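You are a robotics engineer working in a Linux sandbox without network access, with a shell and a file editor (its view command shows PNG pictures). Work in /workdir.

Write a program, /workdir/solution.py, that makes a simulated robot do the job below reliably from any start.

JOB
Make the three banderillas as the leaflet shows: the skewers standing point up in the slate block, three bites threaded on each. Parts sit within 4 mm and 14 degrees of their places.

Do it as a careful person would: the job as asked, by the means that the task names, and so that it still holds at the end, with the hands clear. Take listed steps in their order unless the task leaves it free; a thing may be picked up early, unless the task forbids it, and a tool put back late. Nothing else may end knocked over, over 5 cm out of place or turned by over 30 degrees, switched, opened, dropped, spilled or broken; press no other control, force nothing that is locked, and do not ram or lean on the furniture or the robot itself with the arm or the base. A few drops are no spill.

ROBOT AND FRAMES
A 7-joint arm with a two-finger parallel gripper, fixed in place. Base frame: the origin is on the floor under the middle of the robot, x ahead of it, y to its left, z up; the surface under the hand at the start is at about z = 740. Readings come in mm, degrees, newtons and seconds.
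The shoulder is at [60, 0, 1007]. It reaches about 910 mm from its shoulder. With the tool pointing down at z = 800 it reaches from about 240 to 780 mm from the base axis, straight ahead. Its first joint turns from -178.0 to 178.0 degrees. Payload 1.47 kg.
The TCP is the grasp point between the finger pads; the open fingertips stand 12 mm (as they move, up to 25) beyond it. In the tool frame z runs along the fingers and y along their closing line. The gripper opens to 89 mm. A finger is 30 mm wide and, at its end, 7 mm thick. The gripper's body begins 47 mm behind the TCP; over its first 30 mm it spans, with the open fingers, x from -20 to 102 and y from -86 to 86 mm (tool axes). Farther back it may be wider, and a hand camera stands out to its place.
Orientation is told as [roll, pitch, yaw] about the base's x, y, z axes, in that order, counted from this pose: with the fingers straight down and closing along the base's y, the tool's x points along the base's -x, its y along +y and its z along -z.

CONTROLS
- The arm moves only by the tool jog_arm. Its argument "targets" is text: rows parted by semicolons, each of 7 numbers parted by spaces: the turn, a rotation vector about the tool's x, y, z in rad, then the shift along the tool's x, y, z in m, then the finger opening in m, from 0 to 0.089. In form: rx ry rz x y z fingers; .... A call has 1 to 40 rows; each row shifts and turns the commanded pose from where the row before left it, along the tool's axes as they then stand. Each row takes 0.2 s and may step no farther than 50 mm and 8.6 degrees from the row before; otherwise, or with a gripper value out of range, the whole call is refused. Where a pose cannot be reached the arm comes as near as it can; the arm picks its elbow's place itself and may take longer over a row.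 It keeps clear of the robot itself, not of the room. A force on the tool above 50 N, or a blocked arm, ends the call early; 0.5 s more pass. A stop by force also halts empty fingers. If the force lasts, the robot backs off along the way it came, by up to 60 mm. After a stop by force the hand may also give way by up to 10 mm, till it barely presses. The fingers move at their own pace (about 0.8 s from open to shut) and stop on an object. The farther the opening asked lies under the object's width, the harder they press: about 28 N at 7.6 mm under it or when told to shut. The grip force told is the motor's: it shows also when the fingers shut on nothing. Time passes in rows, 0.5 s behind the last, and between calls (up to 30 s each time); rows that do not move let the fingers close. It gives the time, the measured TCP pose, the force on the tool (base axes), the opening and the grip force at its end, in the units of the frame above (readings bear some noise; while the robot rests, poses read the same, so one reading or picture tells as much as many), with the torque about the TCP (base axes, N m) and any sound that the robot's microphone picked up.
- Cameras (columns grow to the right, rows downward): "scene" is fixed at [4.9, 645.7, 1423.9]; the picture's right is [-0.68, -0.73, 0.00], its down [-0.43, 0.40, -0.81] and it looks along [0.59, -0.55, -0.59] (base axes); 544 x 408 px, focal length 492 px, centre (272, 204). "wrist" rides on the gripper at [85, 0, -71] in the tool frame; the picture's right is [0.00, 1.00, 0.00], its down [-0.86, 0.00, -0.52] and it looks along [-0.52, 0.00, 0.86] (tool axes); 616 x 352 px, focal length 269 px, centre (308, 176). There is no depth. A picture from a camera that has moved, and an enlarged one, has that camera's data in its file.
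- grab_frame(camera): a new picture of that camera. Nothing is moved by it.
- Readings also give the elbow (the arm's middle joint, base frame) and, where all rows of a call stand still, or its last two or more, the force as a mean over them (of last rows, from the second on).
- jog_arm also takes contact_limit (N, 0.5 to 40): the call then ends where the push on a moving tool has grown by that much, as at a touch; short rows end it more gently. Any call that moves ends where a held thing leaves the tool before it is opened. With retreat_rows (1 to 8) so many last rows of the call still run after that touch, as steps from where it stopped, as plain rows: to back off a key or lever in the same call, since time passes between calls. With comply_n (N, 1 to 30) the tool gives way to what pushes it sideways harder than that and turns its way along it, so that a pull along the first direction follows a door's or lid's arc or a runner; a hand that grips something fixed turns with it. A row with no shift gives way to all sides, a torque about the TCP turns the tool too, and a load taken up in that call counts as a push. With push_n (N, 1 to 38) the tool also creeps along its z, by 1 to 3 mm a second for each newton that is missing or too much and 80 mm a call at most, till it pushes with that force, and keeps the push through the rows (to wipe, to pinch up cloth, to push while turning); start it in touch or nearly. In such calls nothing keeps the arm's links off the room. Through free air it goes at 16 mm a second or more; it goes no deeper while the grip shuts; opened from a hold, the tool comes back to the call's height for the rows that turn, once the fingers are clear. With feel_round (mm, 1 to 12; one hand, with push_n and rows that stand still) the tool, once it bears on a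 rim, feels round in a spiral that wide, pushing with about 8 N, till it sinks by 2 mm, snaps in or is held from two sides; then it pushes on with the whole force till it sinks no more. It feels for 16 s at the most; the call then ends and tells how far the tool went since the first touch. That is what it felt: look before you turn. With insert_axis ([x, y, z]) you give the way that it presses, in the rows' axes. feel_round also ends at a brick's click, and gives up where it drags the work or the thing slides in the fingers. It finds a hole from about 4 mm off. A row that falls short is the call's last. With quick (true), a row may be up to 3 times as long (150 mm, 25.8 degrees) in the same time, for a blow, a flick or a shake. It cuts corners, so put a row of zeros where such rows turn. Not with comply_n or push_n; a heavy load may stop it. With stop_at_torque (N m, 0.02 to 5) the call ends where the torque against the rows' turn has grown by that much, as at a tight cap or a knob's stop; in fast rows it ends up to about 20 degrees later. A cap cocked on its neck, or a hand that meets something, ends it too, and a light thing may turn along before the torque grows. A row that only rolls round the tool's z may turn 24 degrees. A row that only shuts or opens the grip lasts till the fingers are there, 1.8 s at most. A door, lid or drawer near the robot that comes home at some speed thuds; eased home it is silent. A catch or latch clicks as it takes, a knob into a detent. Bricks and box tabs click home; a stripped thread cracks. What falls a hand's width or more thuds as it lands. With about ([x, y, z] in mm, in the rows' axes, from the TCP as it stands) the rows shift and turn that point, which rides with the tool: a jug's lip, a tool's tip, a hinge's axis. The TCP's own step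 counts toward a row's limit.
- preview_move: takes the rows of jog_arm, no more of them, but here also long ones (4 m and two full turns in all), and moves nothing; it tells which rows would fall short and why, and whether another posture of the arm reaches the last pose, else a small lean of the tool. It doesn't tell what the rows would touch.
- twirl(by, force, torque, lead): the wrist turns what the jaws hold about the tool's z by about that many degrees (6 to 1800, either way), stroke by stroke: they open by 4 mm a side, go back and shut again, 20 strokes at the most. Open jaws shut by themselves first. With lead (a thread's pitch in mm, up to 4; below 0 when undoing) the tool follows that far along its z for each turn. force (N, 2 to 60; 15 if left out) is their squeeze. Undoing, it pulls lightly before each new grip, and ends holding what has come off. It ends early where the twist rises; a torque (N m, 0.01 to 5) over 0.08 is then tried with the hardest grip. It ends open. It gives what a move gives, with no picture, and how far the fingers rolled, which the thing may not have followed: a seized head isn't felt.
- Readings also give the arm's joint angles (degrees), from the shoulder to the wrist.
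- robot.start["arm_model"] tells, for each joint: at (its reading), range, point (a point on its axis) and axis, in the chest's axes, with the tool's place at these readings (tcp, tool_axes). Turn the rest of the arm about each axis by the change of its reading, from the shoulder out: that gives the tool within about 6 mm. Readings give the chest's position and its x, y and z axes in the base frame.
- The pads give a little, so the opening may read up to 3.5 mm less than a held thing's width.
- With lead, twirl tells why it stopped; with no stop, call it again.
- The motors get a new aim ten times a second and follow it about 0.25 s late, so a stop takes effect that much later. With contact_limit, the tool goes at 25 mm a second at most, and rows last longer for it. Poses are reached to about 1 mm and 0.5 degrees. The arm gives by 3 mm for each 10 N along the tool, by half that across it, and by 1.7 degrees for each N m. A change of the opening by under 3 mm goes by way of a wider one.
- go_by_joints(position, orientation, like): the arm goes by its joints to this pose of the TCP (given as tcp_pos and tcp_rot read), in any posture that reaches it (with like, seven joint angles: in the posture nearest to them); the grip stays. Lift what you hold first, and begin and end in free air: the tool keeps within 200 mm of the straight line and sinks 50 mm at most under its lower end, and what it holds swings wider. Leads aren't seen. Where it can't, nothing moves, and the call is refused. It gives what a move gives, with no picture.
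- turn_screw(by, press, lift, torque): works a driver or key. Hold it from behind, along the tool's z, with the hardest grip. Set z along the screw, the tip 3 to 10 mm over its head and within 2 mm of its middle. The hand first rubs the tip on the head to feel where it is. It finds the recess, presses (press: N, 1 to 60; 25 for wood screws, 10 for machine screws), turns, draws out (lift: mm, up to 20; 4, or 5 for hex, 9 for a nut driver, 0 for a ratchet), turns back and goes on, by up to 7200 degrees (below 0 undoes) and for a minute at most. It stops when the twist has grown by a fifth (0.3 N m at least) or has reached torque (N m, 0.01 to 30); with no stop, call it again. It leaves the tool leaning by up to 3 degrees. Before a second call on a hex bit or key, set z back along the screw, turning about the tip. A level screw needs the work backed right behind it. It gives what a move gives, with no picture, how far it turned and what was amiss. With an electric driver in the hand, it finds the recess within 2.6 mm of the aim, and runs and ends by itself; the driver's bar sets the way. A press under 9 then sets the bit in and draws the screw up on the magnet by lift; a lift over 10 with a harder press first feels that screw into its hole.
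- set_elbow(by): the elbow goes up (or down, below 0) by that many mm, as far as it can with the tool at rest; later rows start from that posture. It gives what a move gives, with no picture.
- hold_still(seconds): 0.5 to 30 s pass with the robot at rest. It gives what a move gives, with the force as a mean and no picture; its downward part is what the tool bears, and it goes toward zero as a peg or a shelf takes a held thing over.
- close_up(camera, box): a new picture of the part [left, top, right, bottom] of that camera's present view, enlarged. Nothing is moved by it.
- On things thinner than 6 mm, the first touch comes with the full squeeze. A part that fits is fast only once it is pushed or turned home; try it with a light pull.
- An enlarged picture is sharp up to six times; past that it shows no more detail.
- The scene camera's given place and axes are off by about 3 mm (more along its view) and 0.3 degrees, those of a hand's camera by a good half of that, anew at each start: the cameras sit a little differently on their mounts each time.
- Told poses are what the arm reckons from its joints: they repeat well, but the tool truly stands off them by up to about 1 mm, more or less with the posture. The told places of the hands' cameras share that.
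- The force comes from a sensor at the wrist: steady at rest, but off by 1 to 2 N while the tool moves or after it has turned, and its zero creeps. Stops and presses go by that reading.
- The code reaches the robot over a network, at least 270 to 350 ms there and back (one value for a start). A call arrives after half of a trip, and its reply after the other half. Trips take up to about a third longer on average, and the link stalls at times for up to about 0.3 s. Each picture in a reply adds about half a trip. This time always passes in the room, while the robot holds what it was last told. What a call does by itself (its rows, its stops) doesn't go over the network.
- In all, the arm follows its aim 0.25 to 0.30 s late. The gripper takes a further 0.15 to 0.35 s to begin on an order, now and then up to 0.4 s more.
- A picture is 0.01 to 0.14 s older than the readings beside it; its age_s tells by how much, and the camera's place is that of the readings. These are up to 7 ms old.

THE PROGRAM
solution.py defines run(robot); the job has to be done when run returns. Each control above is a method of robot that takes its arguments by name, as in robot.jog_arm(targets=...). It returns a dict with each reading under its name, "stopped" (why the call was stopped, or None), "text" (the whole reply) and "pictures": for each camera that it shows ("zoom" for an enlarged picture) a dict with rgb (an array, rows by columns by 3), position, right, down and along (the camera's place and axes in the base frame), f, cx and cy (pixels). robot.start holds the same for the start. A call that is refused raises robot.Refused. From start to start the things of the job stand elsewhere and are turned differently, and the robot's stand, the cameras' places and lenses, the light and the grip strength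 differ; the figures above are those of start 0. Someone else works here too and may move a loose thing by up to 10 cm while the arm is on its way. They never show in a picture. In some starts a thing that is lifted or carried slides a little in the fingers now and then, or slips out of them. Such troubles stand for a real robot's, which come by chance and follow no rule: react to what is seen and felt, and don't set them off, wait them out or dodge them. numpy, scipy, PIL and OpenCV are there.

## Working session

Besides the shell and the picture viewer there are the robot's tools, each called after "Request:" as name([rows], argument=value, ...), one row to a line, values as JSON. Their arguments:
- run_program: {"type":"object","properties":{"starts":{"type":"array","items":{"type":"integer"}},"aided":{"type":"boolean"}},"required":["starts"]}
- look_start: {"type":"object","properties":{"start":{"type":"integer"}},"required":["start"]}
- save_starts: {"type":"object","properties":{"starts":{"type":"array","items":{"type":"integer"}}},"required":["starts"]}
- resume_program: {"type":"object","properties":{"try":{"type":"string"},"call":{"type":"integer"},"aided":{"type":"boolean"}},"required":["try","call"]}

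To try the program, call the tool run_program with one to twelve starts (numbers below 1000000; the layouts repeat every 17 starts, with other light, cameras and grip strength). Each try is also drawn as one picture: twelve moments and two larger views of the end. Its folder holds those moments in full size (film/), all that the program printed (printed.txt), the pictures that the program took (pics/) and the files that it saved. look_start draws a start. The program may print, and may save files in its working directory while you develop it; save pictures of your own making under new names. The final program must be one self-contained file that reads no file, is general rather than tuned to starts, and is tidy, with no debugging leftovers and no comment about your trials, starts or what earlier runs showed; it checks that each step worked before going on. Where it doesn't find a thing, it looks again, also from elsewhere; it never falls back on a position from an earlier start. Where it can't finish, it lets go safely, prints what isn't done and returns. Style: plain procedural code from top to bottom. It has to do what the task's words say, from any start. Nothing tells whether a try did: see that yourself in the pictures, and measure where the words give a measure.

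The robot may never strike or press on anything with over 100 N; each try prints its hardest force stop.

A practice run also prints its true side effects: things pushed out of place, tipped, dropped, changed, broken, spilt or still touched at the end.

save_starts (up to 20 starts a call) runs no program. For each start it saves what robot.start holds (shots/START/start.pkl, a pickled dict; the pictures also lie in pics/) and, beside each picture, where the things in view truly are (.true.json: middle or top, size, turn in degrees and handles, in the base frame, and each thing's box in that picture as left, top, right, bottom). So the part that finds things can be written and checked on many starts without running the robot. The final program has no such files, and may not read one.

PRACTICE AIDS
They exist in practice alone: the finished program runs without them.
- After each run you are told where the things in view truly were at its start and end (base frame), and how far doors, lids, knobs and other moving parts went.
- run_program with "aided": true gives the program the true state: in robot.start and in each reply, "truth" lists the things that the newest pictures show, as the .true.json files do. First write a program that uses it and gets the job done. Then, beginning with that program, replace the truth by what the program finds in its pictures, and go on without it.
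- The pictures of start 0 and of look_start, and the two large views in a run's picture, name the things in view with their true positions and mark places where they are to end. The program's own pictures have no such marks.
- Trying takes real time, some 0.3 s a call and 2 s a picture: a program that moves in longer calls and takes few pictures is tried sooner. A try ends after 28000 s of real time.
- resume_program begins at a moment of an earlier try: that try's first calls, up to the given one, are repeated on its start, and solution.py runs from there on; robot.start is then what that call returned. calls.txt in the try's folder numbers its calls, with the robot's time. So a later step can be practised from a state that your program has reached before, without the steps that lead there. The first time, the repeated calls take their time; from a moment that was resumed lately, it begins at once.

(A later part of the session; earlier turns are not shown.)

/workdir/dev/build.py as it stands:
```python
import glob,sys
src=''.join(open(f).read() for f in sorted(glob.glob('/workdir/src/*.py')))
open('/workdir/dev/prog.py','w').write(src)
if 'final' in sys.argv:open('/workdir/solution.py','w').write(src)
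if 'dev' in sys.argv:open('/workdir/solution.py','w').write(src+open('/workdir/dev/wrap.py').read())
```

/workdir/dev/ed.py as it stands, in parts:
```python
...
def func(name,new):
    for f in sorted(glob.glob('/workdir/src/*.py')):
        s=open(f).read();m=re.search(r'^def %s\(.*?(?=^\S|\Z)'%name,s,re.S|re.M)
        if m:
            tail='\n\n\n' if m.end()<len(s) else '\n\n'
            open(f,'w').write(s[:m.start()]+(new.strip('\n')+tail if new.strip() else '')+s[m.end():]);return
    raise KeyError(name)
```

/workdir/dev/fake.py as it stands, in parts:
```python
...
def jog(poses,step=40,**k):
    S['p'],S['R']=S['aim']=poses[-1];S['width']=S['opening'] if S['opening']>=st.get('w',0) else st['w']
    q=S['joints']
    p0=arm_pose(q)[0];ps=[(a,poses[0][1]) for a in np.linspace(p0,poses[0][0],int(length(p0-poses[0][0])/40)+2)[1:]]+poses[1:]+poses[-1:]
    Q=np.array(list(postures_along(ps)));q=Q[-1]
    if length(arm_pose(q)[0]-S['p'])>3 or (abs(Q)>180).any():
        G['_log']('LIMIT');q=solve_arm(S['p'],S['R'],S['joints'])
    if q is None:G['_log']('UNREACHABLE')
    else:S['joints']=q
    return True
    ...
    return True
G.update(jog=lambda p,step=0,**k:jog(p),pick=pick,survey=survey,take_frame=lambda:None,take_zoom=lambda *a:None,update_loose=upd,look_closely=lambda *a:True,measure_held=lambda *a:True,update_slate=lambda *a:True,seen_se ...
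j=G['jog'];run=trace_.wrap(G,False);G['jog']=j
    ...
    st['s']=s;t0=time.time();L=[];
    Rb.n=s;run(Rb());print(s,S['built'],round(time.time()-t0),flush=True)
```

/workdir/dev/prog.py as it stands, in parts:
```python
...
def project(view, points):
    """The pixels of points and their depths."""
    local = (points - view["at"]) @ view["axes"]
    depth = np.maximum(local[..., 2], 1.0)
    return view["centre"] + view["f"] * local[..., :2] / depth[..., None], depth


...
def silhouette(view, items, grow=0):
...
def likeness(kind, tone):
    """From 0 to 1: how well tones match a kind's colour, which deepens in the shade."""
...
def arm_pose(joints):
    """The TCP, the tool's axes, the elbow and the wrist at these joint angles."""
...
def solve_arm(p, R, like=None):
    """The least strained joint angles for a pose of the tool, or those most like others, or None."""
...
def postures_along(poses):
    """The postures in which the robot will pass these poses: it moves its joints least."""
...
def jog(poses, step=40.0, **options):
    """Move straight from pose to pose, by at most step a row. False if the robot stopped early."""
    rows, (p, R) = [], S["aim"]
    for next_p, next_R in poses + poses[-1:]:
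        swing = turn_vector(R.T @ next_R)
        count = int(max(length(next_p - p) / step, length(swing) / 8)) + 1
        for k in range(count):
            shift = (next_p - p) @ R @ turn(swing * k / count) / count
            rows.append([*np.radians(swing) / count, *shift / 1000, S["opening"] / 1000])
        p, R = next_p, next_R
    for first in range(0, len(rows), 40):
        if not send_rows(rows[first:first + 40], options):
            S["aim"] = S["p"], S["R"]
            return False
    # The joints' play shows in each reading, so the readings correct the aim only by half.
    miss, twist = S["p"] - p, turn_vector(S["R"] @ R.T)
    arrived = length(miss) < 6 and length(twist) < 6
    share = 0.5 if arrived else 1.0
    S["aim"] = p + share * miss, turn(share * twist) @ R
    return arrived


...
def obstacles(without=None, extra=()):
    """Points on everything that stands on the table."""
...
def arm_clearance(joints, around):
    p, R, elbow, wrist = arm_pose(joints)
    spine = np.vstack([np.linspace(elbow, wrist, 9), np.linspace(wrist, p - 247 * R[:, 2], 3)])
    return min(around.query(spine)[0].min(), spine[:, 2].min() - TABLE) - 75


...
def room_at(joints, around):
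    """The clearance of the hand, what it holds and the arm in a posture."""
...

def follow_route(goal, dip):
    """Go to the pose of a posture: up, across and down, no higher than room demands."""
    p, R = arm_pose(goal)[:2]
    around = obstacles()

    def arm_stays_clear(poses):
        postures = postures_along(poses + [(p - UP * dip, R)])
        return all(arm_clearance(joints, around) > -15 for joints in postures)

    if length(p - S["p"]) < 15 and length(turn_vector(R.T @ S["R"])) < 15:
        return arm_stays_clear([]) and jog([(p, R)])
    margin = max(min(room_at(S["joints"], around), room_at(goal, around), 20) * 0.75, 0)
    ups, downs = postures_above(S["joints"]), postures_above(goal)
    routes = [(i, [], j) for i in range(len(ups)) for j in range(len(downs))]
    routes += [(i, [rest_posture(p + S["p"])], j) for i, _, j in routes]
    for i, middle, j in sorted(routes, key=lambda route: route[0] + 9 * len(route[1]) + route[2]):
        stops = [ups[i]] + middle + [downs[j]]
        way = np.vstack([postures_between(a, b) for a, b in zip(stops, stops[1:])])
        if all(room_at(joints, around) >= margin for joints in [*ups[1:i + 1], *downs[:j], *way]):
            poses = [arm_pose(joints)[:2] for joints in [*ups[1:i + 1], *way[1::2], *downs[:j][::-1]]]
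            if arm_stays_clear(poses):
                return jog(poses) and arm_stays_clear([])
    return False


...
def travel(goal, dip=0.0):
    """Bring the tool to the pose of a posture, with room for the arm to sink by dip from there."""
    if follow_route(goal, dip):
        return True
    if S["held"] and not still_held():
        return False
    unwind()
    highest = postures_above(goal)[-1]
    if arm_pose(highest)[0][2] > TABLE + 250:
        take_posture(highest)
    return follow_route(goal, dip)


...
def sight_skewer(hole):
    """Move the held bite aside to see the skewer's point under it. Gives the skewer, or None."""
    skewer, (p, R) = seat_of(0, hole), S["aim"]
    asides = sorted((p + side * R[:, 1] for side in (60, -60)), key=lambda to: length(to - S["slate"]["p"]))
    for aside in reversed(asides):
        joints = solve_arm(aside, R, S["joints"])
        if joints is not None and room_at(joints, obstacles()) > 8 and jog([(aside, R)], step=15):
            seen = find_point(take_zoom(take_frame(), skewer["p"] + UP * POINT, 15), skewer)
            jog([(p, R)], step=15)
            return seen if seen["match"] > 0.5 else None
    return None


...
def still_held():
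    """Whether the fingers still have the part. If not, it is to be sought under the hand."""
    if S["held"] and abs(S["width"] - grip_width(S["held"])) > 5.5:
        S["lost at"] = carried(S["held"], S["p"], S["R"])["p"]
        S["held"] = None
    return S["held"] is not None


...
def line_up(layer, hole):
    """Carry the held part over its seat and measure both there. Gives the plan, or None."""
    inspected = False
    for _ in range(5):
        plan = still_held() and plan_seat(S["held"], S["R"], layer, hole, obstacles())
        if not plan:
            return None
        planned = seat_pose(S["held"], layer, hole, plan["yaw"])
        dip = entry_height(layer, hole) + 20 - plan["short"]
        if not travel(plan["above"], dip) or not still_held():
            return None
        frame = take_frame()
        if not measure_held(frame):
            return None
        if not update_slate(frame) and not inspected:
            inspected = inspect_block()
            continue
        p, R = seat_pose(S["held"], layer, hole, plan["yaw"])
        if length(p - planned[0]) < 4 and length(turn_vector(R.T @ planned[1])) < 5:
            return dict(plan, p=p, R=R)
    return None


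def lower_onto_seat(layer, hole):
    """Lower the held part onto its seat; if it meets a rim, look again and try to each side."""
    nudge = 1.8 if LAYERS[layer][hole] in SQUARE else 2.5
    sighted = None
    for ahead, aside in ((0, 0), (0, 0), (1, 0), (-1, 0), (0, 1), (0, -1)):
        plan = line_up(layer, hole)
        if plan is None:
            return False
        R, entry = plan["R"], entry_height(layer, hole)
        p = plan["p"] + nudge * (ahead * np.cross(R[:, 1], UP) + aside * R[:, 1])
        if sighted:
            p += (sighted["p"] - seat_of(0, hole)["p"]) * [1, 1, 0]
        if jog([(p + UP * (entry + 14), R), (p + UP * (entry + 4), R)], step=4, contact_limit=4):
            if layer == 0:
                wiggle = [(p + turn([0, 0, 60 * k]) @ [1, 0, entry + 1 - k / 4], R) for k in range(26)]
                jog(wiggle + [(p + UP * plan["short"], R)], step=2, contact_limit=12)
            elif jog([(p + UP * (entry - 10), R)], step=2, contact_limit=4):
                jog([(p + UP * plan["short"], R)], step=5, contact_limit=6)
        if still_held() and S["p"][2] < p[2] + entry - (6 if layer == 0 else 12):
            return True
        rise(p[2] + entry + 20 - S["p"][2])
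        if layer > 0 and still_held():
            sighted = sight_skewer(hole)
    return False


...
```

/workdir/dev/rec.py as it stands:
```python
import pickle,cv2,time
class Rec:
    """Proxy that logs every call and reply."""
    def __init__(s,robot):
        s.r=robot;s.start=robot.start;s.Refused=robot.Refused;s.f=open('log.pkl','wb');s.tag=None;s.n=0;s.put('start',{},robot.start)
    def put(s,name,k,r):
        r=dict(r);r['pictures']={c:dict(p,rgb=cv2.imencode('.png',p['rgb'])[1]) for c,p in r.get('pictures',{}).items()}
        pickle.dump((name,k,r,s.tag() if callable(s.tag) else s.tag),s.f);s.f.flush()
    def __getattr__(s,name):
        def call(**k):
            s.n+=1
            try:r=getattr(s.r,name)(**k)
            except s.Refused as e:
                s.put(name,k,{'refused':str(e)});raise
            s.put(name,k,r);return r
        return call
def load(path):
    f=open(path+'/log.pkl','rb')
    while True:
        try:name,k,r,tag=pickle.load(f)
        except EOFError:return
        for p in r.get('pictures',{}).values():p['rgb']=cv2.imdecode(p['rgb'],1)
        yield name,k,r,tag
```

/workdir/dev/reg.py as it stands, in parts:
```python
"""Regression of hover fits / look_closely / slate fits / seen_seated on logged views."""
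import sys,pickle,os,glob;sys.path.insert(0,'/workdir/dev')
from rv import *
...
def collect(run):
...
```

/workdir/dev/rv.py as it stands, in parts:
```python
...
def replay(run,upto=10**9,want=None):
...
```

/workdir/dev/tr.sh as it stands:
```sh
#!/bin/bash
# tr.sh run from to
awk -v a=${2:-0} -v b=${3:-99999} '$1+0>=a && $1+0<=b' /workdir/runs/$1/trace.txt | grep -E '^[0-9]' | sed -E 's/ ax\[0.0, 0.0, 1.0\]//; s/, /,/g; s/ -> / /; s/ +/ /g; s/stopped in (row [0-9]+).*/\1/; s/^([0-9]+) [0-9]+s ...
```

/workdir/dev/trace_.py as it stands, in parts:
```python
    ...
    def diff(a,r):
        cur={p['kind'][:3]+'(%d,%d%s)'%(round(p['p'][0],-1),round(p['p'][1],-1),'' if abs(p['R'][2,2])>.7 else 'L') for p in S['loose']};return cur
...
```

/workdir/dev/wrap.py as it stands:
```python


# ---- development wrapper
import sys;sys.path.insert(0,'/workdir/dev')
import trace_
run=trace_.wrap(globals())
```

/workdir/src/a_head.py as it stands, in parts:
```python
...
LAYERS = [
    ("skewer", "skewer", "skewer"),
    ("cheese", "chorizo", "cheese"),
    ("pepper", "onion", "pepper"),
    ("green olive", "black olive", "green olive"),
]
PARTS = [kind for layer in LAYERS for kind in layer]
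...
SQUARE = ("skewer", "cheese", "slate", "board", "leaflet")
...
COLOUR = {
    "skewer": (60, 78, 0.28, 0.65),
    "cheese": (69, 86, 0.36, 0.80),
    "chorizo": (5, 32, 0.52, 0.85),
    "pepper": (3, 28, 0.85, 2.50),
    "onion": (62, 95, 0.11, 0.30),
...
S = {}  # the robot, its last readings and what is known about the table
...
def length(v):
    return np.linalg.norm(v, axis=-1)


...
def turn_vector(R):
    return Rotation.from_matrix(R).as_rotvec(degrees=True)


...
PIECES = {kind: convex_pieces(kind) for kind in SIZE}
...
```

```bash
cd /workdir; cat > /tmp/e1.py <<'E'
import sys;sys.path.insert(0,'dev');from ed import *
func('strain','''
def freedom(joints):
    """Near 0 where axes of the shoulder and the wrist line up; there a small move flips the joints."""
    _, q2, q3, _, q5, q6, _ = np.radians(joints).T
    shoulder, wrist = np.sin(q2), np.sin(q6 + 0.12)
    return np.sqrt((shoulder * wrist) ** 2 + (wrist * np.cos(q3)) ** 2 + (shoulder * np.cos(q5)) ** 2)


def strain(joints):
    """How awkward postures are: elbow swung out, arm stretched or folded, wrist near its limits."""
    _, _, q3, q4, q5, q6, q7 = joints.T
    excess = [(60 - q4) / 20, (q4 - 140) / 20, (abs(q5) - 80) / 60, -q6 / 80, (q6 - 135) / 30,
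              (abs(q7) - 115) / 50, (0.35 - freedom(joints)) / 0.2]
    return abs(q3) / 40 + abs(q5) / 400 + np.sum(np.maximum(excess, 0) ** 2, axis=0)
''')
sub('''    for next_p, next_R in poses + poses[-1:]:
        swing = turn_vector(R.T @ next_R)
        count = int(max(length(next_p - p) / step, length(swing) / 8)) + 1
''','''    poses = poses + poses[-1:]
    strides = abs(np.diff([S["joints"], *postures_along(poses)], axis=0)).max(1)
    for (next_p, next_R), stride in zip(poses, strides):
        swing = turn_vector(R.T @ next_R)
        count = int(max(length(next_p - p) / step, length(swing) / 8, stride / 9)) + 1
''')
sub('''def follow_route(goal, dip):''','''def follow_route(goal, dip, least_freedom=0.0):''')
sub('''        return all(arm_clearance(joints, around) > -15 for joints in postures)
''','''        return all(arm_clearance(joints, around) > -15 and freedom(joints) >= least_freedom
                   for joints in postures)
''')
sub('''    if follow_route(goal, dip):
        return True
''','''    if follow_route(goal, dip, min(0.15, freedom(S["joints"]) / 2, freedom(goal) / 2)):
        return True
''')
sub('''    sighted = None
    for ahead, aside in ((0, 0), (0, 0), (1, 0), (-1, 0), (0, 1), (0, -1)):
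        plan = line_up(layer, hole)
        if plan is None:
''','''    for attempt, (ahead, aside) in enumerate(((0, 0), (0, 0), (1, 0), (-1, 0), (0, 1), (0, -1))):
        plan, sighted = line_up(layer, hole), None
        if plan and layer > 0 and (tight or attempt):
            sighted = sight_skewer(hole)
            plan = line_up(layer, hole)
        if plan is None:
''')
sub('''    nudge = 1.8 if LAYERS[layer][hole] in SQUARE else 2.5
''','''    tight = LAYERS[layer][hole] in SQUARE
    nudge = 1.8 if tight else 2.5
''')
sub('''        if layer > 0 and still_held():
            sighted = sight_skewer(hole)
''','')
sub('''        joints = solve_arm(aside, R, S["joints"])
        if joints is not None and room_at(joints, obstacles()) > 8 and jog([(aside, R)], step=15):
''','''        joints = next(postures_along([(aside, R)]))
        easy = joints[3] > 45 and freedom(joints) > 0.1 and length(arm_pose(joints)[0] - aside) < 1
        if easy and room_at(joints, obstacles()) > 8 and jog([(aside, R)], step=15):
''')
E
python /tmp/e1.py; python dev/build.py; dev/tr.sh 026_start16 305 350 | cut -c1-130; python dev/rv.py 026_start16 2 313 314 323 340
```

```text
307 fit green olive[637.5,320.4,751.2] ax[0.48,0.88,0.0] yaw61 ma0.64 me0.94 
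309 lower True err[-0.1,0.1,0.2] F[0.1,0.2,0.0]
311 pick True w20.8
314 measure_held True green olive[1.3,-1.2,18.3] ax[0.98,-0.0,-0.21] yaw0 w20.8 {h=0.97 c=0.87}
314 find_slabs [] 
314 update_slate False slate[427.1,130.9,756.0] yaw90 ma0.98
316 update_slate True slate[427.5,130.0,755.8] yaw90 ma0.87
317 seen_seated green olive[428.1,50.2,841.8] yaw90 ma0.75 hi-0.04 as0.00 
318 seen_seated None 
319 seen_seated onion[427.6,130.0,814.0] yaw90 ma0.72 hi-1.34 as0.00 
320 seen_seated None 
321 seen_seated pepper[426.8,209.9,818.5] yaw90 ma0.70 hi0.21 as0.00 
321 inspect_block True [4,3,3]
324 measure_held True green olive[1.7,-1.6,18.6] ax[0.98,-0.0,-0.21] yaw0 w20.8 {h=0.98 c=0.88}
324 find_slabs [] 
324 update_slate False slate[427.5,130.0,755.8] yaw90 ma0.87
327 find_point skewer[428.3,211.0,769.8] yaw90 ma0.85 d[1.3,1.0,0.0]
331 measure_held True green olive[1.6,-1.2,18.5] ax[0.98,-0.0,-0.21] yaw0 w20.8 {h=0.97 c=0.86}
331 find_slabs [] 
331 update_slate False slate[427.5,130.0,755.8] yaw90 ma0.87
333 update_slate True slate[427.2,130.0,755.8] yaw90 ma0.89
334 seen_seated green olive[427.8,50.4,841.7] yaw90 ma0.74 hi-0.07 as0.00 
335 seen_seated None 
336 seen_seated onion[427.3,130.0,814.0] yaw90 ma0.72 hi-1.32 as0.00 
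337 seen_seated None 
338 seen_seated pepper[426.5,209.9,818.5] yaw90 ma0.70 hi0.20 as0.00 
338 inspect_block True [4,3,3]
341 measure_held True green olive[1.5,-1.4,18.4] ax[0.98,-0.0,-0.21] yaw0 w20.8 {h=0.97 c=0.87}
341 find_slabs [] 
341 update_slate False slate[427.2,130.0,755.8] yaw90 ma0.89
342 lower True err[-0.0,-0.6,-0.3] F[0.1,0.1,0.3]
343 lower True err[0.2,-0.1,-0.3] F[-0.2,-0.1,-0.2]
344 lower True err[0.2,-0.5,0.4] F[0.3,0.3,0.1]
344 lower_onto_seat True 
347 seen_seated green olive[426.7,210.6,841.8] yaw90 ma0.63 hi-0.02 as0.00 
348 release_at_seat True 
348 add_part[3,2] True 
```

View /workdir/pics/a.png

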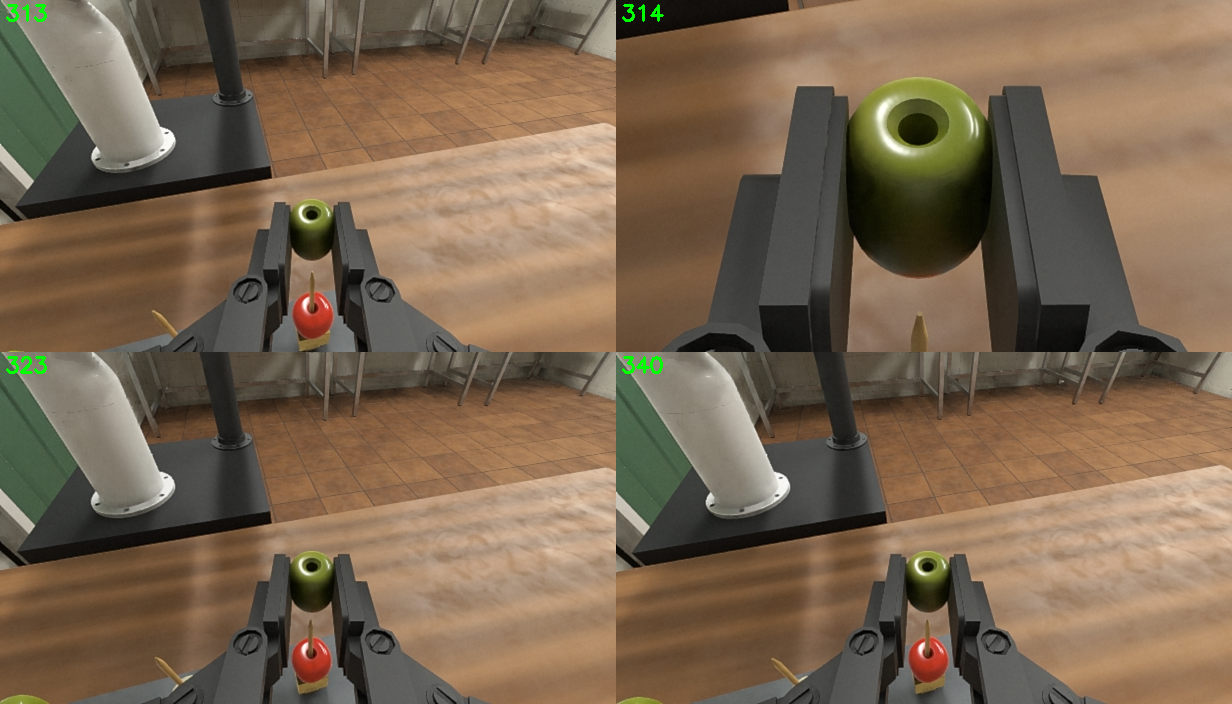

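```bash
cd /workdir; cat > /tmp/e1.py <<'E'
import sys;sys.path.insert(0,'dev');from ed import *
sub('''        if not plan:
            return None
        planned =''','''        if not plan or S["built"][hole] != layer:
            return None
        planned =''')
E
python /tmp/e1.py; python dev/build.py; sed -i 's/G.update(jog=/G.update(find_point=lambda v,s:dict(s,match=1),jog=/; s/;q=Q\[-1\]$/;q=Q[-1];st.setdefault("f",[]).append(freedom(Q).min())/; s/round(time.time()-t0),flush=True)/round(time.time()-t0),np.sort(st.pop("f"))[:4].round(2),flush=True)/' dev/fake.py; timeout 570 python dev/fake.py $(seq 0 16) 2>&1 | tail -20; grep -c unwind /tmp/trace.txt; grep -E "LIMIT|UNREACH|travel -> False|sight_skewer -> None|Error" /tmp/trace.txt | cut -c1-80 | sort | uniq -c
```

```text
0 [4, 4, 4] 22 [0.15 0.23 0.26 0.34]
1 [4, 4, 4] 14 [0.16 0.19 0.21 0.28]
2 [4, 4, 4] 22 [0.39 0.41 0.42 0.43]
3 [4, 4, 4] 17 [0.14 0.16 0.16 0.17]
4 [4, 4, 4] 11 [0.16 0.17 0.17 0.17]
5 [4, 4, 4] 16 [0.18 0.31 0.34 0.38]
6 [4, 4, 4] 11 [0.16 0.23 0.26 0.37]
7 [4, 4, 4] 19 [0.46 0.51 0.53 0.53]
8 [4, 4, 4] 30 [0.17 0.18 0.2  0.21]
9 [4, 4, 4] 25 [0.14 0.17 0.18 0.2 ]
10 [4, 4, 4] 12 [0.03 0.21 0.21 0.24]
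11 [4, 4, 4] 20 [0.17 0.18 0.22 0.26]
12 [4, 4, 4] 30 [0.15 0.18 0.18 0.21]
13 [4, 4, 4] 10 [0.3  0.4  0.42 0.47]
14 [4, 4, 4] 14 [0.12 0.12 0.13 0.2 ]
15 [4, 4, 4] 12 [0.06 0.15 0.3  0.42]
16 [4, 4, 4] 25 [0.01 0.06 0.2  0.35]
26
      1 1 0s    LIMIT
      1 14 0s     LIMIT
      1 3 0s     LIMIT
      1 8 0s      LIMIT
      1 8 0s     LIMIT
```

```bash
cd /workdir; sed -i 's/;st.setdefault("f",\[\]).append(freedom(Q).min())/;st.setdefault("f",[]).append(freedom(Q).min())\n    if freedom(Q).min()<.1:import traceback;print([f.name for f in traceback.extract_stack() if "prog" in f.filename][-3:],Q[freedom(Q).argmin()].round(),freedom(Q[-1]).round(2))/' dev/fake.py; python dev/fake.py 10 15 16 8; grep -B3 -A2 LIMIT /tmp/trace.txt | cut -c1-170
```

```text
['pick', 'travel', 'follow_route'] [ 37.  -1.   0. 149.   0.  -8.  -1.] 0.49
10 [4, 4, 4] 11 [0.03 0.21 0.21 0.24]
['travel', 'unwind', 'rise'] [ 42.   3. -30. 142.  -5.  -5.   7.] 0.13
15 [4, 4, 4] 12 [0.06 0.15 0.3  0.42]
['pick', 'travel', 'follow_route'] [ -4.  -3.  -1. 149.  -4.  -6.  -1.] 0.44
['travel', 'unwind', 'rise'] [-32.   1.  15. 143. -69.  -7.  54.] 0.2
16 [4, 4, 4] 27 [0.01 0.06 0.2  0.35]
8 [4, 4, 4] 30 [0.17 0.18 0.2  0.21]
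8 0s   plan_pick -> {cost=3.30 p=[442.4, 267.3, 770.1] R=(y20 t20 r0) above=[34, 8, -1, 144, -28, 9, -140] opening=34.04 direct=True} 
8 0s    fit -> skewer[457.4, 278.3, 746.5] ax[-0.82, -0.57, 0.0] yaw-145 ma1.00 
8 0s   pick -> True w12.0
8 0s      LIMIT
8 0s    measure_held -> True skewer[-9.3, 0.0, 28.5] ax[0.94, 0.0, -0.34] yaw0 w12.0 {}
8 0s    update_slate -> True slate[445.0, 49.0, 756.0] ax[0.0, -0.0, 1.0] yaw-95
--
8 0s    seen_seated -> cheese[452.0, 128.7, 798.0] ax[0.0, -0.0, 1.0] yaw-95 hi0.00 as0.00 
8 0s   release_at_seat -> True 
8 0s  add_part[1, 0] -> True 
8 0s     LIMIT
8 0s    take_posture -> True [21, -30, 0, 139, 0, 47, 0]
8 0s   unwind -> None 
```

```bash
cd /workdir; cat > /tmp/e1.py <<'E'
import sys;sys.path.insert(0,'dev');from ed import *
sub('''        return all(arm_clearance(joints, around) > -15 and freedom(joints) >= least_freedom
                   for joints in postures)
''','''        return all(arm_clearance(joints, around) > -15 and freedom(joints) >= least_freedom
                   and abs(joints).max() < 177 for joints in postures)
''')
E
python /tmp/e1.py; rm dev/SIGHT; echo "{'skewer':.6,'green olive':.4,'black olive':.4,'cheese':.4,'chorizo':.5,'pepper':.3,'onion':.4}" > dev/DROP; python dev/build.py dev; cat runs/026_start10/printed.txt | head -5; cat dev/rec.py
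```

```text
import pickle,cv2,time
class Rec:
    """Proxy that logs every call and reply."""
    def __init__(s,robot):
        s.r=robot;s.start=robot.start;s.Refused=robot.Refused;s.f=open('log.pkl','wb');s.tag=None;s.n=0;s.put('start',{},robot.start)
    def put(s,name,k,r):
        r=dict(r);r['pictures']={c:dict(p,rgb=cv2.imencode('.png',p['rgb'])[1]) for c,p in r.get('pictures',{}).items()}
        pickle.dump((name,k,r,s.tag() if callable(s.tag) else s.tag),s.f);s.f.flush()
    def __getattr__(s,name):
        def call(**k):
            s.n+=1
            try:r=getattr(s.r,name)(**k)
            except s.Refused as e:
                s.put(name,k,{'refused':str(e)});raise
            s.put(name,k,r);return r
        return call
def load(path):
    f=open(path+'/log.pkl','rb')
    while True:
        try:name,k,r,tag=pickle.load(f)
        except EOFError:return
        for p in r.get('pictures',{}).values():p['rgb']=cv2.imdecode(p['rgb'],1)
        yield name,k,r,tag
```

Request:
run_program(starts=[34,38,41,44], aided=true)

```text
start 34: the program ran to its end; ended at 578 s after 298 calls; force stops 0; side effects: none; picture: runs/027_start34/film.png
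truly, at the start (base frame, mm): slate block middle [412.0, 88.0, 756.0], turned 147.0 degrees; skewer middle [666.0, 247.0, 746.0], turned 87.0 degrees; cheese cube middle [671.0, 378.0, 750.0], turned 39.0 degrees; cherry pepper middle [458.0, 381.0, 760.0], turned 58.0 degrees; green olive middle [582.0, 116.0, 753.0], turned -57.0 degrees; skewer middle [755.0, -63.0, 746.0], turned 111.0 degrees; chorizo piece middle [888.0, -94.0, 749.0], turned 174.0 degrees; cocktail onion middle [711.0, 190.0, 749.0], turned 10.0 degrees; black olive middle [660.0, -332.0, 751.0], turned -42.0 degrees; skewer middle [709.0, -227.0, 746.0], turned 82.0 degrees; cheese cube middle [616.0, 51.0, 750.0], turned 89.0 degrees; cherry pepper middle [492.0, -94.0, 750.0], turned 55.0 degrees; green olive middle [534.0, -343.0, 753.0], turned 166.0 degrees; small board middle [595.0, -180.0, 745.0], turned -90.0 degrees; small board middle [495.0, 344.0, 745.0], turned -109.0 degrees
truly, at the end (base frame, mm): slate block middle [412.0, 88.0, 756.0], turned 147.0 degrees; skewer middle [344.0, 131.0, 814.0], turned -123.0 degrees; cheese cube middle [479.0, 44.0, 798.0], turned 57.0 degrees; cherry pepper middle [480.0, 45.0, 818.0], turned 143.0 degrees; green olive middle [343.0, 130.0, 842.0], turned -74.0 degrees; skewer middle [411.0, 88.0, 814.0], turned -122.0 degrees; chorizo piece middle [411.0, 89.0, 797.0], turned 68.0 degrees; cocktail onion middle [411.0, 88.0, 815.0], turned -33.0 degrees; black olive middle [411.0, 87.0, 836.0], turned -48.0 degrees; skewer middle [479.0, 44.0, 814.0], turned -123.0 degrees; cheese cube middle [344.0, 131.0, 798.0], turned 57.0 degrees; cherry pepper middle [344.0, 131.0, 818.0], turned 66.0 degrees; green olive middle [480.0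, 45.0, 842.0], turned 168.0 degrees; small board middle [495.0, 344.0, 745.0], turned -109.0 degrees

start 38: the program ran to its end; ended at 404 s after 261 calls; force stops 0; side effects: none; picture: runs/027_start38/film.png
truly, at the start (base frame, mm): slate block middle [520.0, 277.0, 756.0], turned -88.0 degrees; skewer middle [682.0, 503.0, 746.0], turned 95.0 degrees; cheese cube middle [687.0, 293.0, 750.0], turned -21.0 degrees; cherry pepper middle [630.0, 299.0, 750.0], turned -54.0 degrees; green olive middle [485.0, 494.0, 763.0], turned -116.0 degrees; skewer middle [760.0, -26.0, 746.0], turned 102.0 degrees; chorizo piece middle [504.0, 16.0, 759.0], turned -114.0 degrees; cocktail onion middle [444.0, 215.0, 749.0], turned -7.0 degrees; black olive middle [694.0, 244.0, 751.0], turned 163.0 degrees; skewer middle [694.0, -43.0, 746.0], turned 112.0 degrees; cheese cube middle [642.0, 185.0, 750.0], turned 135.0 degrees; cherry pepper middle [726.0, -67.0, 750.0], turned -49.0 degrees; green olive middle [765.0, 137.0, 753.0], turned -121.0 degrees; small board middle [539.0, -9.0, 745.0], turned -101.0 degrees
truly, at the end (base frame, mm): slate block middle [520.0, 277.0, 756.0], turned -88.0 degrees; skewer middle [682.0, 503.0, 746.0], turned 95.0 degrees; cheese cube middle [687.0, 293.0, 750.0], turned -21.0 degrees; cherry pepper middle [630.0, 299.0, 750.0], turned -54.0 degrees; green olive middle [485.0, 494.0, 763.0], turned -116.0 degrees; skewer middle [524.0, 197.0, 814.0], turned 2.0 degrees; chorizo piece middle [504.0, 16.0, 759.0], turned -114.0 degrees; cocktail onion middle [444.0, 215.0, 749.0], turned -7.0 degrees; black olive middle [694.0, 244.0, 751.0], turned 163.0 degrees; skewer middle [521.0, 277.0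, 814.0], turned 2.0 degrees; cheese cube middle [642.0, 185.0, 750.0], turned 135.0 degrees; small board middle [538.0, 525.0, 745.0], turned -83.0 degrees; leaflet middle [918.0, 322.0, 873.0], turned -90.0 degrees
('dev abort')
                              ^^^^^^^^^^^^^^^^^^^^^^^^^^^^^^^
RuntimeError: dev abort

start 41: the program ran to its end; ended at 581 s after 304 calls; force stops 0; side effects: none; picture: runs/027_start41/film.png
truly, at the start (base frame, mm): slate block middle [423.0, 152.0, 756.0], turned 145.0 degrees; skewer middle [599.0, 309.0, 746.0], turned 82.0 degrees; cheese cube middle [541.0, 450.0, 751.0], turned -56.0 degrees; cherry pepper middle [670.0, 357.0, 750.0], turned -163.0 degrees; green olive middle [613.0, 623.0, 753.0], turned 121.0 degrees; skewer middle [783.0, -46.0, 746.0], turned 90.0 degrees; chorizo piece middle [720.0, 144.0, 749.0], turned -76.0 degrees; cocktail onion middle [576.0, 54.0, 749.0], turned 76.0 degrees; black olive middle [783.0, 100.0, 751.0], turned -151.0 degrees; skewer middle [742.0, -109.0, 746.0], turned 94.0 degrees; cheese cube middle [654.0, 136.0, 750.0], turned 115.0 degrees; cherry pepper middle [832.0, -72.0, 750.0], turned 57.0 degrees; green olive middle [736.0, 30.0, 753.0], turned -134.0 degrees; small board middle [595.0, -80.0, 745.0], turned -90.0 degrees
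truly, at the end (base frame, mm): slate block middle [423.0, 152.0, 756.0], turned 145.0 degrees; skewer middle [357.0, 198.0, 814.0], turned -124.0 degrees; cheese cube middle [489.0, 106.0, 798.0], turned -124.0 degrees; cherry pepper middle [356.0, 198.0, 818.0], turned 127.0 degrees; green olive middle [490.0, 106.0, 842.0], turned 144.0 degrees; skewer middle [489.0, 107.0, 814.0], turned -125.0 degrees; chorizo piece middle [423.0, 151.0, 797.0], turned -95.0 degrees; cocktail onion middle [423.0, 152.0, 815.0], turned 66.0 degrees; black olive middle [423.0, 152.0, 836.0], turned -72.0 degrees; skewer middle [423.0, 152.0, 814.0], turned -125.0 degrees; cheese cube middle [358.0, 198.0, 798.0], turned 56.0 degrees; cherry pepper middle [490.0, 107.0, 818.0], turned 136.0 degrees; green olive middle [356.0, 197.0, 842.0], turned -155.0 degrees; small board middle [465.0, 482.0, 745.0], turned -112.0 degrees; small board middle [595.0, -80.0, 745.0], turned -90.0 degrees

start 44: the program ran to its end; ended at 582 s after 311 calls; force stops 0; side effects: none; picture: runs/027_start44/film.png
truly, at the start (base frame, mm): slate block middle [639.0, 73.0, 756.0], turned -48.0 degrees; skewer middle [690.0, 276.0, 746.0], turned 89.0 degrees; cheese cube middle [456.0, 266.0, 750.0], turned -137.0 degrees; cherry pepper middle [427.0, 154.0, 750.0], turned -43.0 degrees; green olive middle [476.0, 321.0, 753.0], turned -172.0 degrees; skewer middle [742.0, -132.0, 746.0], turned 96.0 degrees; chorizo piece middle [818.0, -73.0, 749.0], turned -64.0 degrees; cocktail onion middle [748.0, 287.0, 749.0], turned 145.0 degrees; black olive middle [587.0, -93.0, 761.0], turned 164.0 degrees; skewer middle [691.0, -217.0, 746.0], turned 83.0 degrees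; cheese cube middle [468.0, -160.0, 750.0], turned 30.0 degrees; cherry pepper middle [385.0, 26.0, 750.0], turned 73.0 degrees; green olive middle [668.0, -71.0, 753.0], turned 84.0 degrees; small board middle [595.0, 340.0, 745.0], turned -90.0 degrees
truly, at the end (base frame, mm): slate block middle [639.0, 73.0, 756.0], turned -48.0 degrees; skewer middle [692.0, 14.0, 814.0], turned 42.0 degrees; cheese cube middle [692.0, 13.0, 798.0], turned -48.0 degrees; cherry pepper middle [692.0, 13.0, 818.0], turned -108.0 degrees; green olive middle [586.0, 132.0, 842.0], turned -161.0 degrees; skewer middle [638.0, 73.0, 814.0], turned -48.0 degrees; chorizo piece middle [639.0, 73.0, 797.0], turned -52.0 degrees; cocktail onion middle [638.0, 73.0, 815.0], turned 120.0 degrees; black olive middle [639.0, 74.0, 836.0], turned 108.0 degrees; skewer middle [586.0, 133.0, 814.0], turned 39.0 degrees; cheese cube middle [586.0, 133.0, 798.0], turned 41.0 degrees; cherry pepper middle [585.0, 133.0, 818.0], turned 26.0 degrees; green olive middle [692.0, 13.0, 842.0], turned 79.0 degrees; small board middle [595.0, -180.0, 745.0], turned -90.0 degrees; leaflet middle [881.0, 195.0, 873.0], turned -92.0 degrees
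```

```bash
cd /workdir; rm dev/DROP; python - <<'E'
import re
s=open('dev/trace_.py').read()
s=re.sub(r"    s0=g\['send_rows'\].*?    g\['send_rows'\]=send\n","",s,flags=re.S);open('dev/trace_.py','w').write(s)
E
grep -c INJECT runs/027*/trace.txt; grep -c DROP dev/trace_.py; dev/tr.sh 027_start38 0 261 | cut -c1-190 | grep -v "lower\|measure_held\|update_slate" | head -70
```

```text
runs/027_start34/trace.txt:0
runs/027_start38/trace.txt:0
runs/027_start41/trace.txt:0
runs/027_start44/trace.txt:0
0
1 take_posture True [15,-46,0,160,-1,21,0]
4 camera_error [1.4,-3.1,-0.2] 
6 take_posture True [44,-46,1,160,1,21,0]
8 take_posture True [-15,-46,-1,160,0,21,0]
9 find_leaflet [leaflet[918.5,319.8,872.5] yaw0 ma0.95] 
9 find_slabs [board[537.4,523.3,745.0] yaw96 ma0.79,board[537.1,-9.9,745.0] ax[0.0,0.0,1.0] yaw78 ma0.89,board[308.3,-513.3,745.0] ax[0.0,0.0,1.0] yaw90 ma0.47] 
9 find_slabs [slate[520.3,275.9,756.0] yaw92 ma0.86] 
20 loose +ske(750,20L) bla(690,240) gre(760,140) che(690,290) pep(730,-70) pep(630,300) oni(440,210) che(640,180) ske(680,0L) - zooms 9
27 loose +gre(480,490) - zooms 5
33 loose +cho(500,20) - zooms 4
33 hole_order [0,1,2] 
33 hole_order [0,2,1] 
33 hole_order [0,2,1] 
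33 hole_order [0,2,1] 
38 loose + - zooms 3
39 look_closely True skewer[751.3,17.4,746.0] ax[0.19,-0.98,0.0] yaw-78 ma0.91 me0.94
39 plan_pick {cost=2.48 p=[755.2,-1.0,770.0] R=(y86 t25 r0) above=[-8,59,1,56,26,69,76] opening=34.04 direct=True} 
42 fit skewer[751.6,15.6,746.0] ax[0.19,-0.98,0.0] yaw-78 ma0.80 me0.94 
46 pick True w12.0
54 seen_seated skewer[522.7,196.7,770.7] yaw92 ma0.70 hi0.72 as0.00 
55 release_at_seat True 
55 add_part[0,0] True 
59 take_posture True [-1,-30,1,139,1,46,-1]
59 unwind None 
64 loose + - zooms 3
65 look_closely True skewer[677.8,-2.0,746.0] ax[0.37,-0.93,0.0] yaw-68 ma0.90 me0.94
65 plan_pick {cost=1.44 p=[684.8,-19.5,770.0] R=(y111 t25 r0) above=[-10,52,0,67,22,76,51] opening=26.00 direct=True} 
68 fit skewer[678.3,-3.5,746.0] ax[0.37,-0.93,0.0] yaw-68 ma0.67 me0.94 
72 pick True w12.0
80 seen_seated skewer[519.9,276.8,770.9] yaw92 ma0.74 hi1.13 as0.00 
81 release_at_seat True 
81 add_part[0,1] True 
92 loose + - zooms 3
98 loose + - zooms 4
114 loose +ske(680,540L) - zooms 1
118 identify skewer[678.1,546.9,746.0] ax[0.08,-1.0,0.0] yaw-85 ma0.73 me0.45 
118 look_closely False skewer[677.8,544.0,746.0] ax[0.08,-1.0,0.0] yaw-85 ma0.79 me0.73
118 add_part[0,2] False 
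130 loose + - zooms 4
133 loose +ske(680,540L) - zooms 1
137 identify skewer[678.1,546.9,746.0] ax[0.08,-1.0,0.0] yaw-85 ma0.76 me0.48 
137 look_closely False skewer[677.1,544.7,746.0] ax[0.08,-1.0,0.0] yaw-85 ma0.85 me0.91
137 add_part[0,2] False 
145 loose +ske(680,540L) - zooms 1
149 identify skewer[677.7,546.8,746.0] ax[0.08,-1.0,0.0] yaw-85 ma0.73 me0.45 
149 look_closely False skewer[677.9,543.8,746.0] ax[0.08,-1.0,0.0] yaw-85 ma0.77 me0.76
149 add_part[0,2] False 
158 loose +ske(680,540L) - zooms 1
162 identify skewer[677.9,546.8,746.0] ax[0.08,-1.0,0.0] yaw-85 ma0.73 me0.43 
162 look_closely False skewer[677.7,543.8,746.0] ax[0.08,-1.0,0.0] yaw-85 ma0.78 me0.76
162 add_part[0,2] False 
171 loose +ske(680,540L) - zooms 1
175 identify skewer[677.9,547.1,746.0] ax[0.08,-1.0,0.0] yaw-85 ma0.75 me0.47 
175 look_closely False skewer[677.4,543.5,746.0] ax[0.08,-1.0,0.0] yaw-85 ma0.77 me0.73
175 add_part[0,2] False 
180 loose + - zooms 3
185 loose +ske(680,540L) - zooms 1
189 identify skewer[678.0,546.9,746.0] ax[0.08,-1.0,0.0] yaw-85 ma0.69 me0.39 
189 look_closely False skewer[677.7,544.7,746.0] ax[0.08,-1.0,0.0] yaw-85 ma0.78 me0.76
189 add_part[0,2] False 
199 loose + - zooms 3
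205 loose + - zooms 4
221 loose +ske(680,540L) - zooms 1
225 identify skewer[677.8,547.2,746.0] ax[0.08,-1.0,0.0] yaw-85 ma0.73 me0.46 
225 look_closely False skewer[678.2,544.4,746.0] ax[0.08,-1.0,0.0] yaw-85 ma0.80 me0.73
225 add_part[0,2] False 
237 loose + - zooms 4
257 loose +ske(680,540L) - zooms 1
261 identify skewer[678.2,546.9,746.0] ax[0.08,-1.0,0.0] yaw-85 ma0.71 me0.44 
261 look_closely False skewer[677.9,544.8,746.0] ax[0.08,-1.0,0.0] yaw-85 ma0.80 me0.72
```

View /workdir/runs/027_start38/film.png

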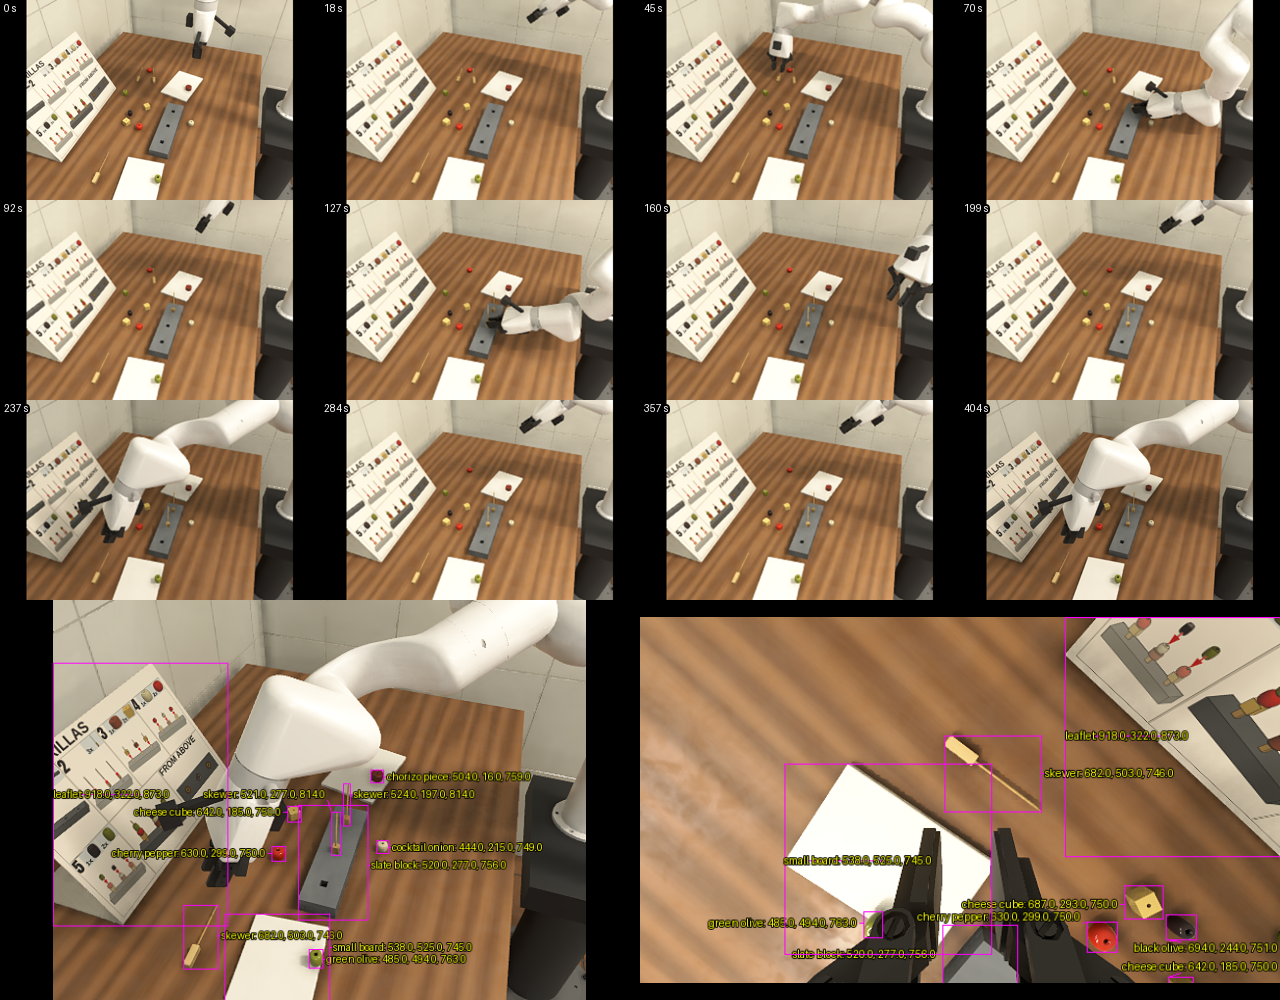

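```bash
cd /workdir; cat > dev/tones.py <<'E'
"""median tone inside each looked-at part and of its surroundings"""
import sys;sys.path.insert(0,'/workdir/dev')
from reg import *
runs=[f.split('/')[1] for f in sorted(glob.glob('runs/02[2-9]*/trace.txt')+glob.glob('runs/03*/trace.txt')) if '025_start5' not in f]
def hs(t):return np.degrees(np.arctan2(-t[1],t[0])),np.hypot(t[0],t[1]),t[2]
O=[]
for run in runs:
    for v,what,part,ctx,x in collect(run):
        if what!='close':continue
        v=dict(v,tone=np.float32(v['tone']),free=np.float32(v['free']))
        part=dict(part,pieces=PIECES[part['kind']][:1]);m=cv2.erode(silhouette(v,[part]),np.ones((5,5)))>0
        o=(silhouette(v,[part],25)-silhouette(v,[part],8))>0
        if m.sum()>20:O.append((part['kind'],run[1:3]+'_'+run[9:],v['i'],*hs(np.median(v['tone'][m],0)),*hs(np.median(v['tone'][o],0)),likeness(part['kind'],v['tone'][m]).mean()))
for k in sorted(set(PARTS)):
    a=np.array([o[3:] for o in O if o[0]==k]);print(k,COLOUR[k],'hue',np.percentile(a[:,0],[0,5,95,100]).round(),'sat',np.percentile(a[:,1],[0,5,95,100]).round(2),'bg hue',np.percentile(a[:,3],[5,50,80]).round())
    seen=set()
    for o in sorted([o for o in O if o[0]==k],key=lambda o:o[-1]):
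        if o[1] not in seen and len(seen)<3:seen.add(o[1]);print('     ',o[1:3],np.round(o[3:],2).tolist())
E
python dev/tones.py | sed -E 's/([0-9]\.[0-9]{2})[0-9]+/\1/g'; python dev/rv.py 027_start38 2 118 114; python - <<'E'
import sys;sys.path.insert(0,'/workdir/dev')
from rv import *
V=replay('027_start38',118,lambda i,t:i==118);v=V[118];q=project(v,np.array([678,547,752.]))[0].astype(int);print(v['rgb'][q[1],q[0]],S['cast'])
E
grep -h "find_slabs -> \[board" runs/02[2-7]*/trace.txt | grep -o "ma[0-9.]*" | sort | tr '\n' ' '
```

```text
black olive (-25, 20, 0.09, 0.3) hue [-13. -11.   2.   4.] sat [0.11 0.12 0.16 0.16] bg hue [42. 44. 45.]
      ('27_41', 280) [-10.22, 0.14, -0.56, 42.29, 0.37, -0.05, 0.79]
      ('26_5', 325) [-3.24, 0.12, -0.46, 45.18, 0.38, -0.15, 0.80]
      ('26_2', 319) [-2.26, 0.12, -0.46, 45.50, 0.40, -0.09, 0.80]
cheese (69, 86, 0.36, 0.8) hue [74. 74. 95. 96.] sat [0.29 0.35 0.52 0.53] bg hue [40. 45. 45.]
      ('26_10', 96) [96.33, 0.28, 0.55, 45.56, 0.43, -0.09, 0.15]
      ('27_44', 93) [96.08, 0.34, 0.55, 44.97, 0.43, -0.10, 0.21]
      ('23_12', 112) [88.34, 0.40, 0.57, 44.79, 0.41, -0.05, 0.81]
chorizo (5, 32, 0.52, 0.85) hue [ 7. 10. 15. 15.] sat [0.47 0.61 0.73 0.77] bg hue [38. 43. 44.]
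      ('23_12', 146) [6.73, 0.46, -0.05, 37.95, 0.31, -0.12, 0.57]
      ('26_2', 148) [13.81, 0.68, -0.23, 53.61, 0.05, 0.50, 0.97]
      ('26_11', 159) [13.85, 0.72, -0.34, 9.43, 0.01, 0.62, 0.97]
green olive (84, 102, 0.45, 1.8) hue [91. 92. 94. 94.] sat [0.76 0.8  0.88 0.88] bg hue [42. 45. 46.]
      ('26_2', 262) [92.41, 0.79, 0.36, 10.09, 0.00, 1.05, 0.81]
      ('25_6', 249) [94.26, 0.75, 0.31, 68.04, 0.02, 0.89, 0.86]
      ('23_14', 290) [93.83, 0.81, 0.25, 58.43, 0.01, 0.85, 0.87]
onion (62, 95, 0.11, 0.3) hue [ 74.  74.  97. 106.] sat [0.1  0.12 0.15 0.17] bg hue [22. 44. 45.]
      ('27_44', 210) [105.62, 0.12, 0.61, 44.04, 0.40, -0.07, 0.61]
      ('25_30', 261) [96.5, 0.10, 0.58, 43.00, 0.37, -0.12, 0.64]
      ('26_10', 234) [96.66, 0.14, 0.62, 43.84, 0.40, -0.07, 0.74]
pepper (3, 28, 0.85, 2.5) hue [10. 10. 16. 17.] sat [1.06 1.07 1.18 1.19] bg hue [-15.  41.  42.]
      ('27_44', 189) [11.01, 1.10, -0.46, 34.34, 0.23, -0.00, 0.80]
      ('26_10', 206) [10.48, 1.10, -0.36, 35.24, 0.28, -0.02, 0.81]
      ('22_0', 244) [12.34, 1.12, -0.47, -16.30, 0.02, 0.41, 0.83]
skewer (60, 78, 0.28, 0.65) hue [63. 64. 80. 90.] sat [0.2  0.21 0.47 0.48] bg hue [42. 45. 45.]
      ('27_38', 189) [89.73, 0.20, 0.56, 43.72, 0.41, -0.07, 0.11]
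      ('25_9', 35) [78.76, 0.25, 0.56, 43.43, 0.40, -0.07, 0.77]
      ('25_30', 31) [74.62, 0.25, 0.56, 43.79, 0.40, -0.07, 0.81]
[254 243 174] [ 0.00815029 -0.12286587]
ma0.47 ma0.56 ma0.65 ma0.68 ma0.72 ma0.72 ma0.72 ma0.74 ma0.74 ma0.74 ma0.74 ma0.75 ma0.75 ma0.75 ma0.77 ma0.77 ma0.78 ma0.78 ma0.79 ma0.79 ma0.79 ma0.80 ma0.80 ma0.81 ma0.81 ma0.81 ma0.82 ma0.82 ma0.84 ma0.84 ma0.84 ma0.85 ma0.85 ma0.86 ma0.86 ma0.87 ma0.87 ma0.87 ma0.88 ma0.89 ma0.89 ma0.89 ma0.89 ma0.90 ma0.90 ma0.90 ma0.91 
```

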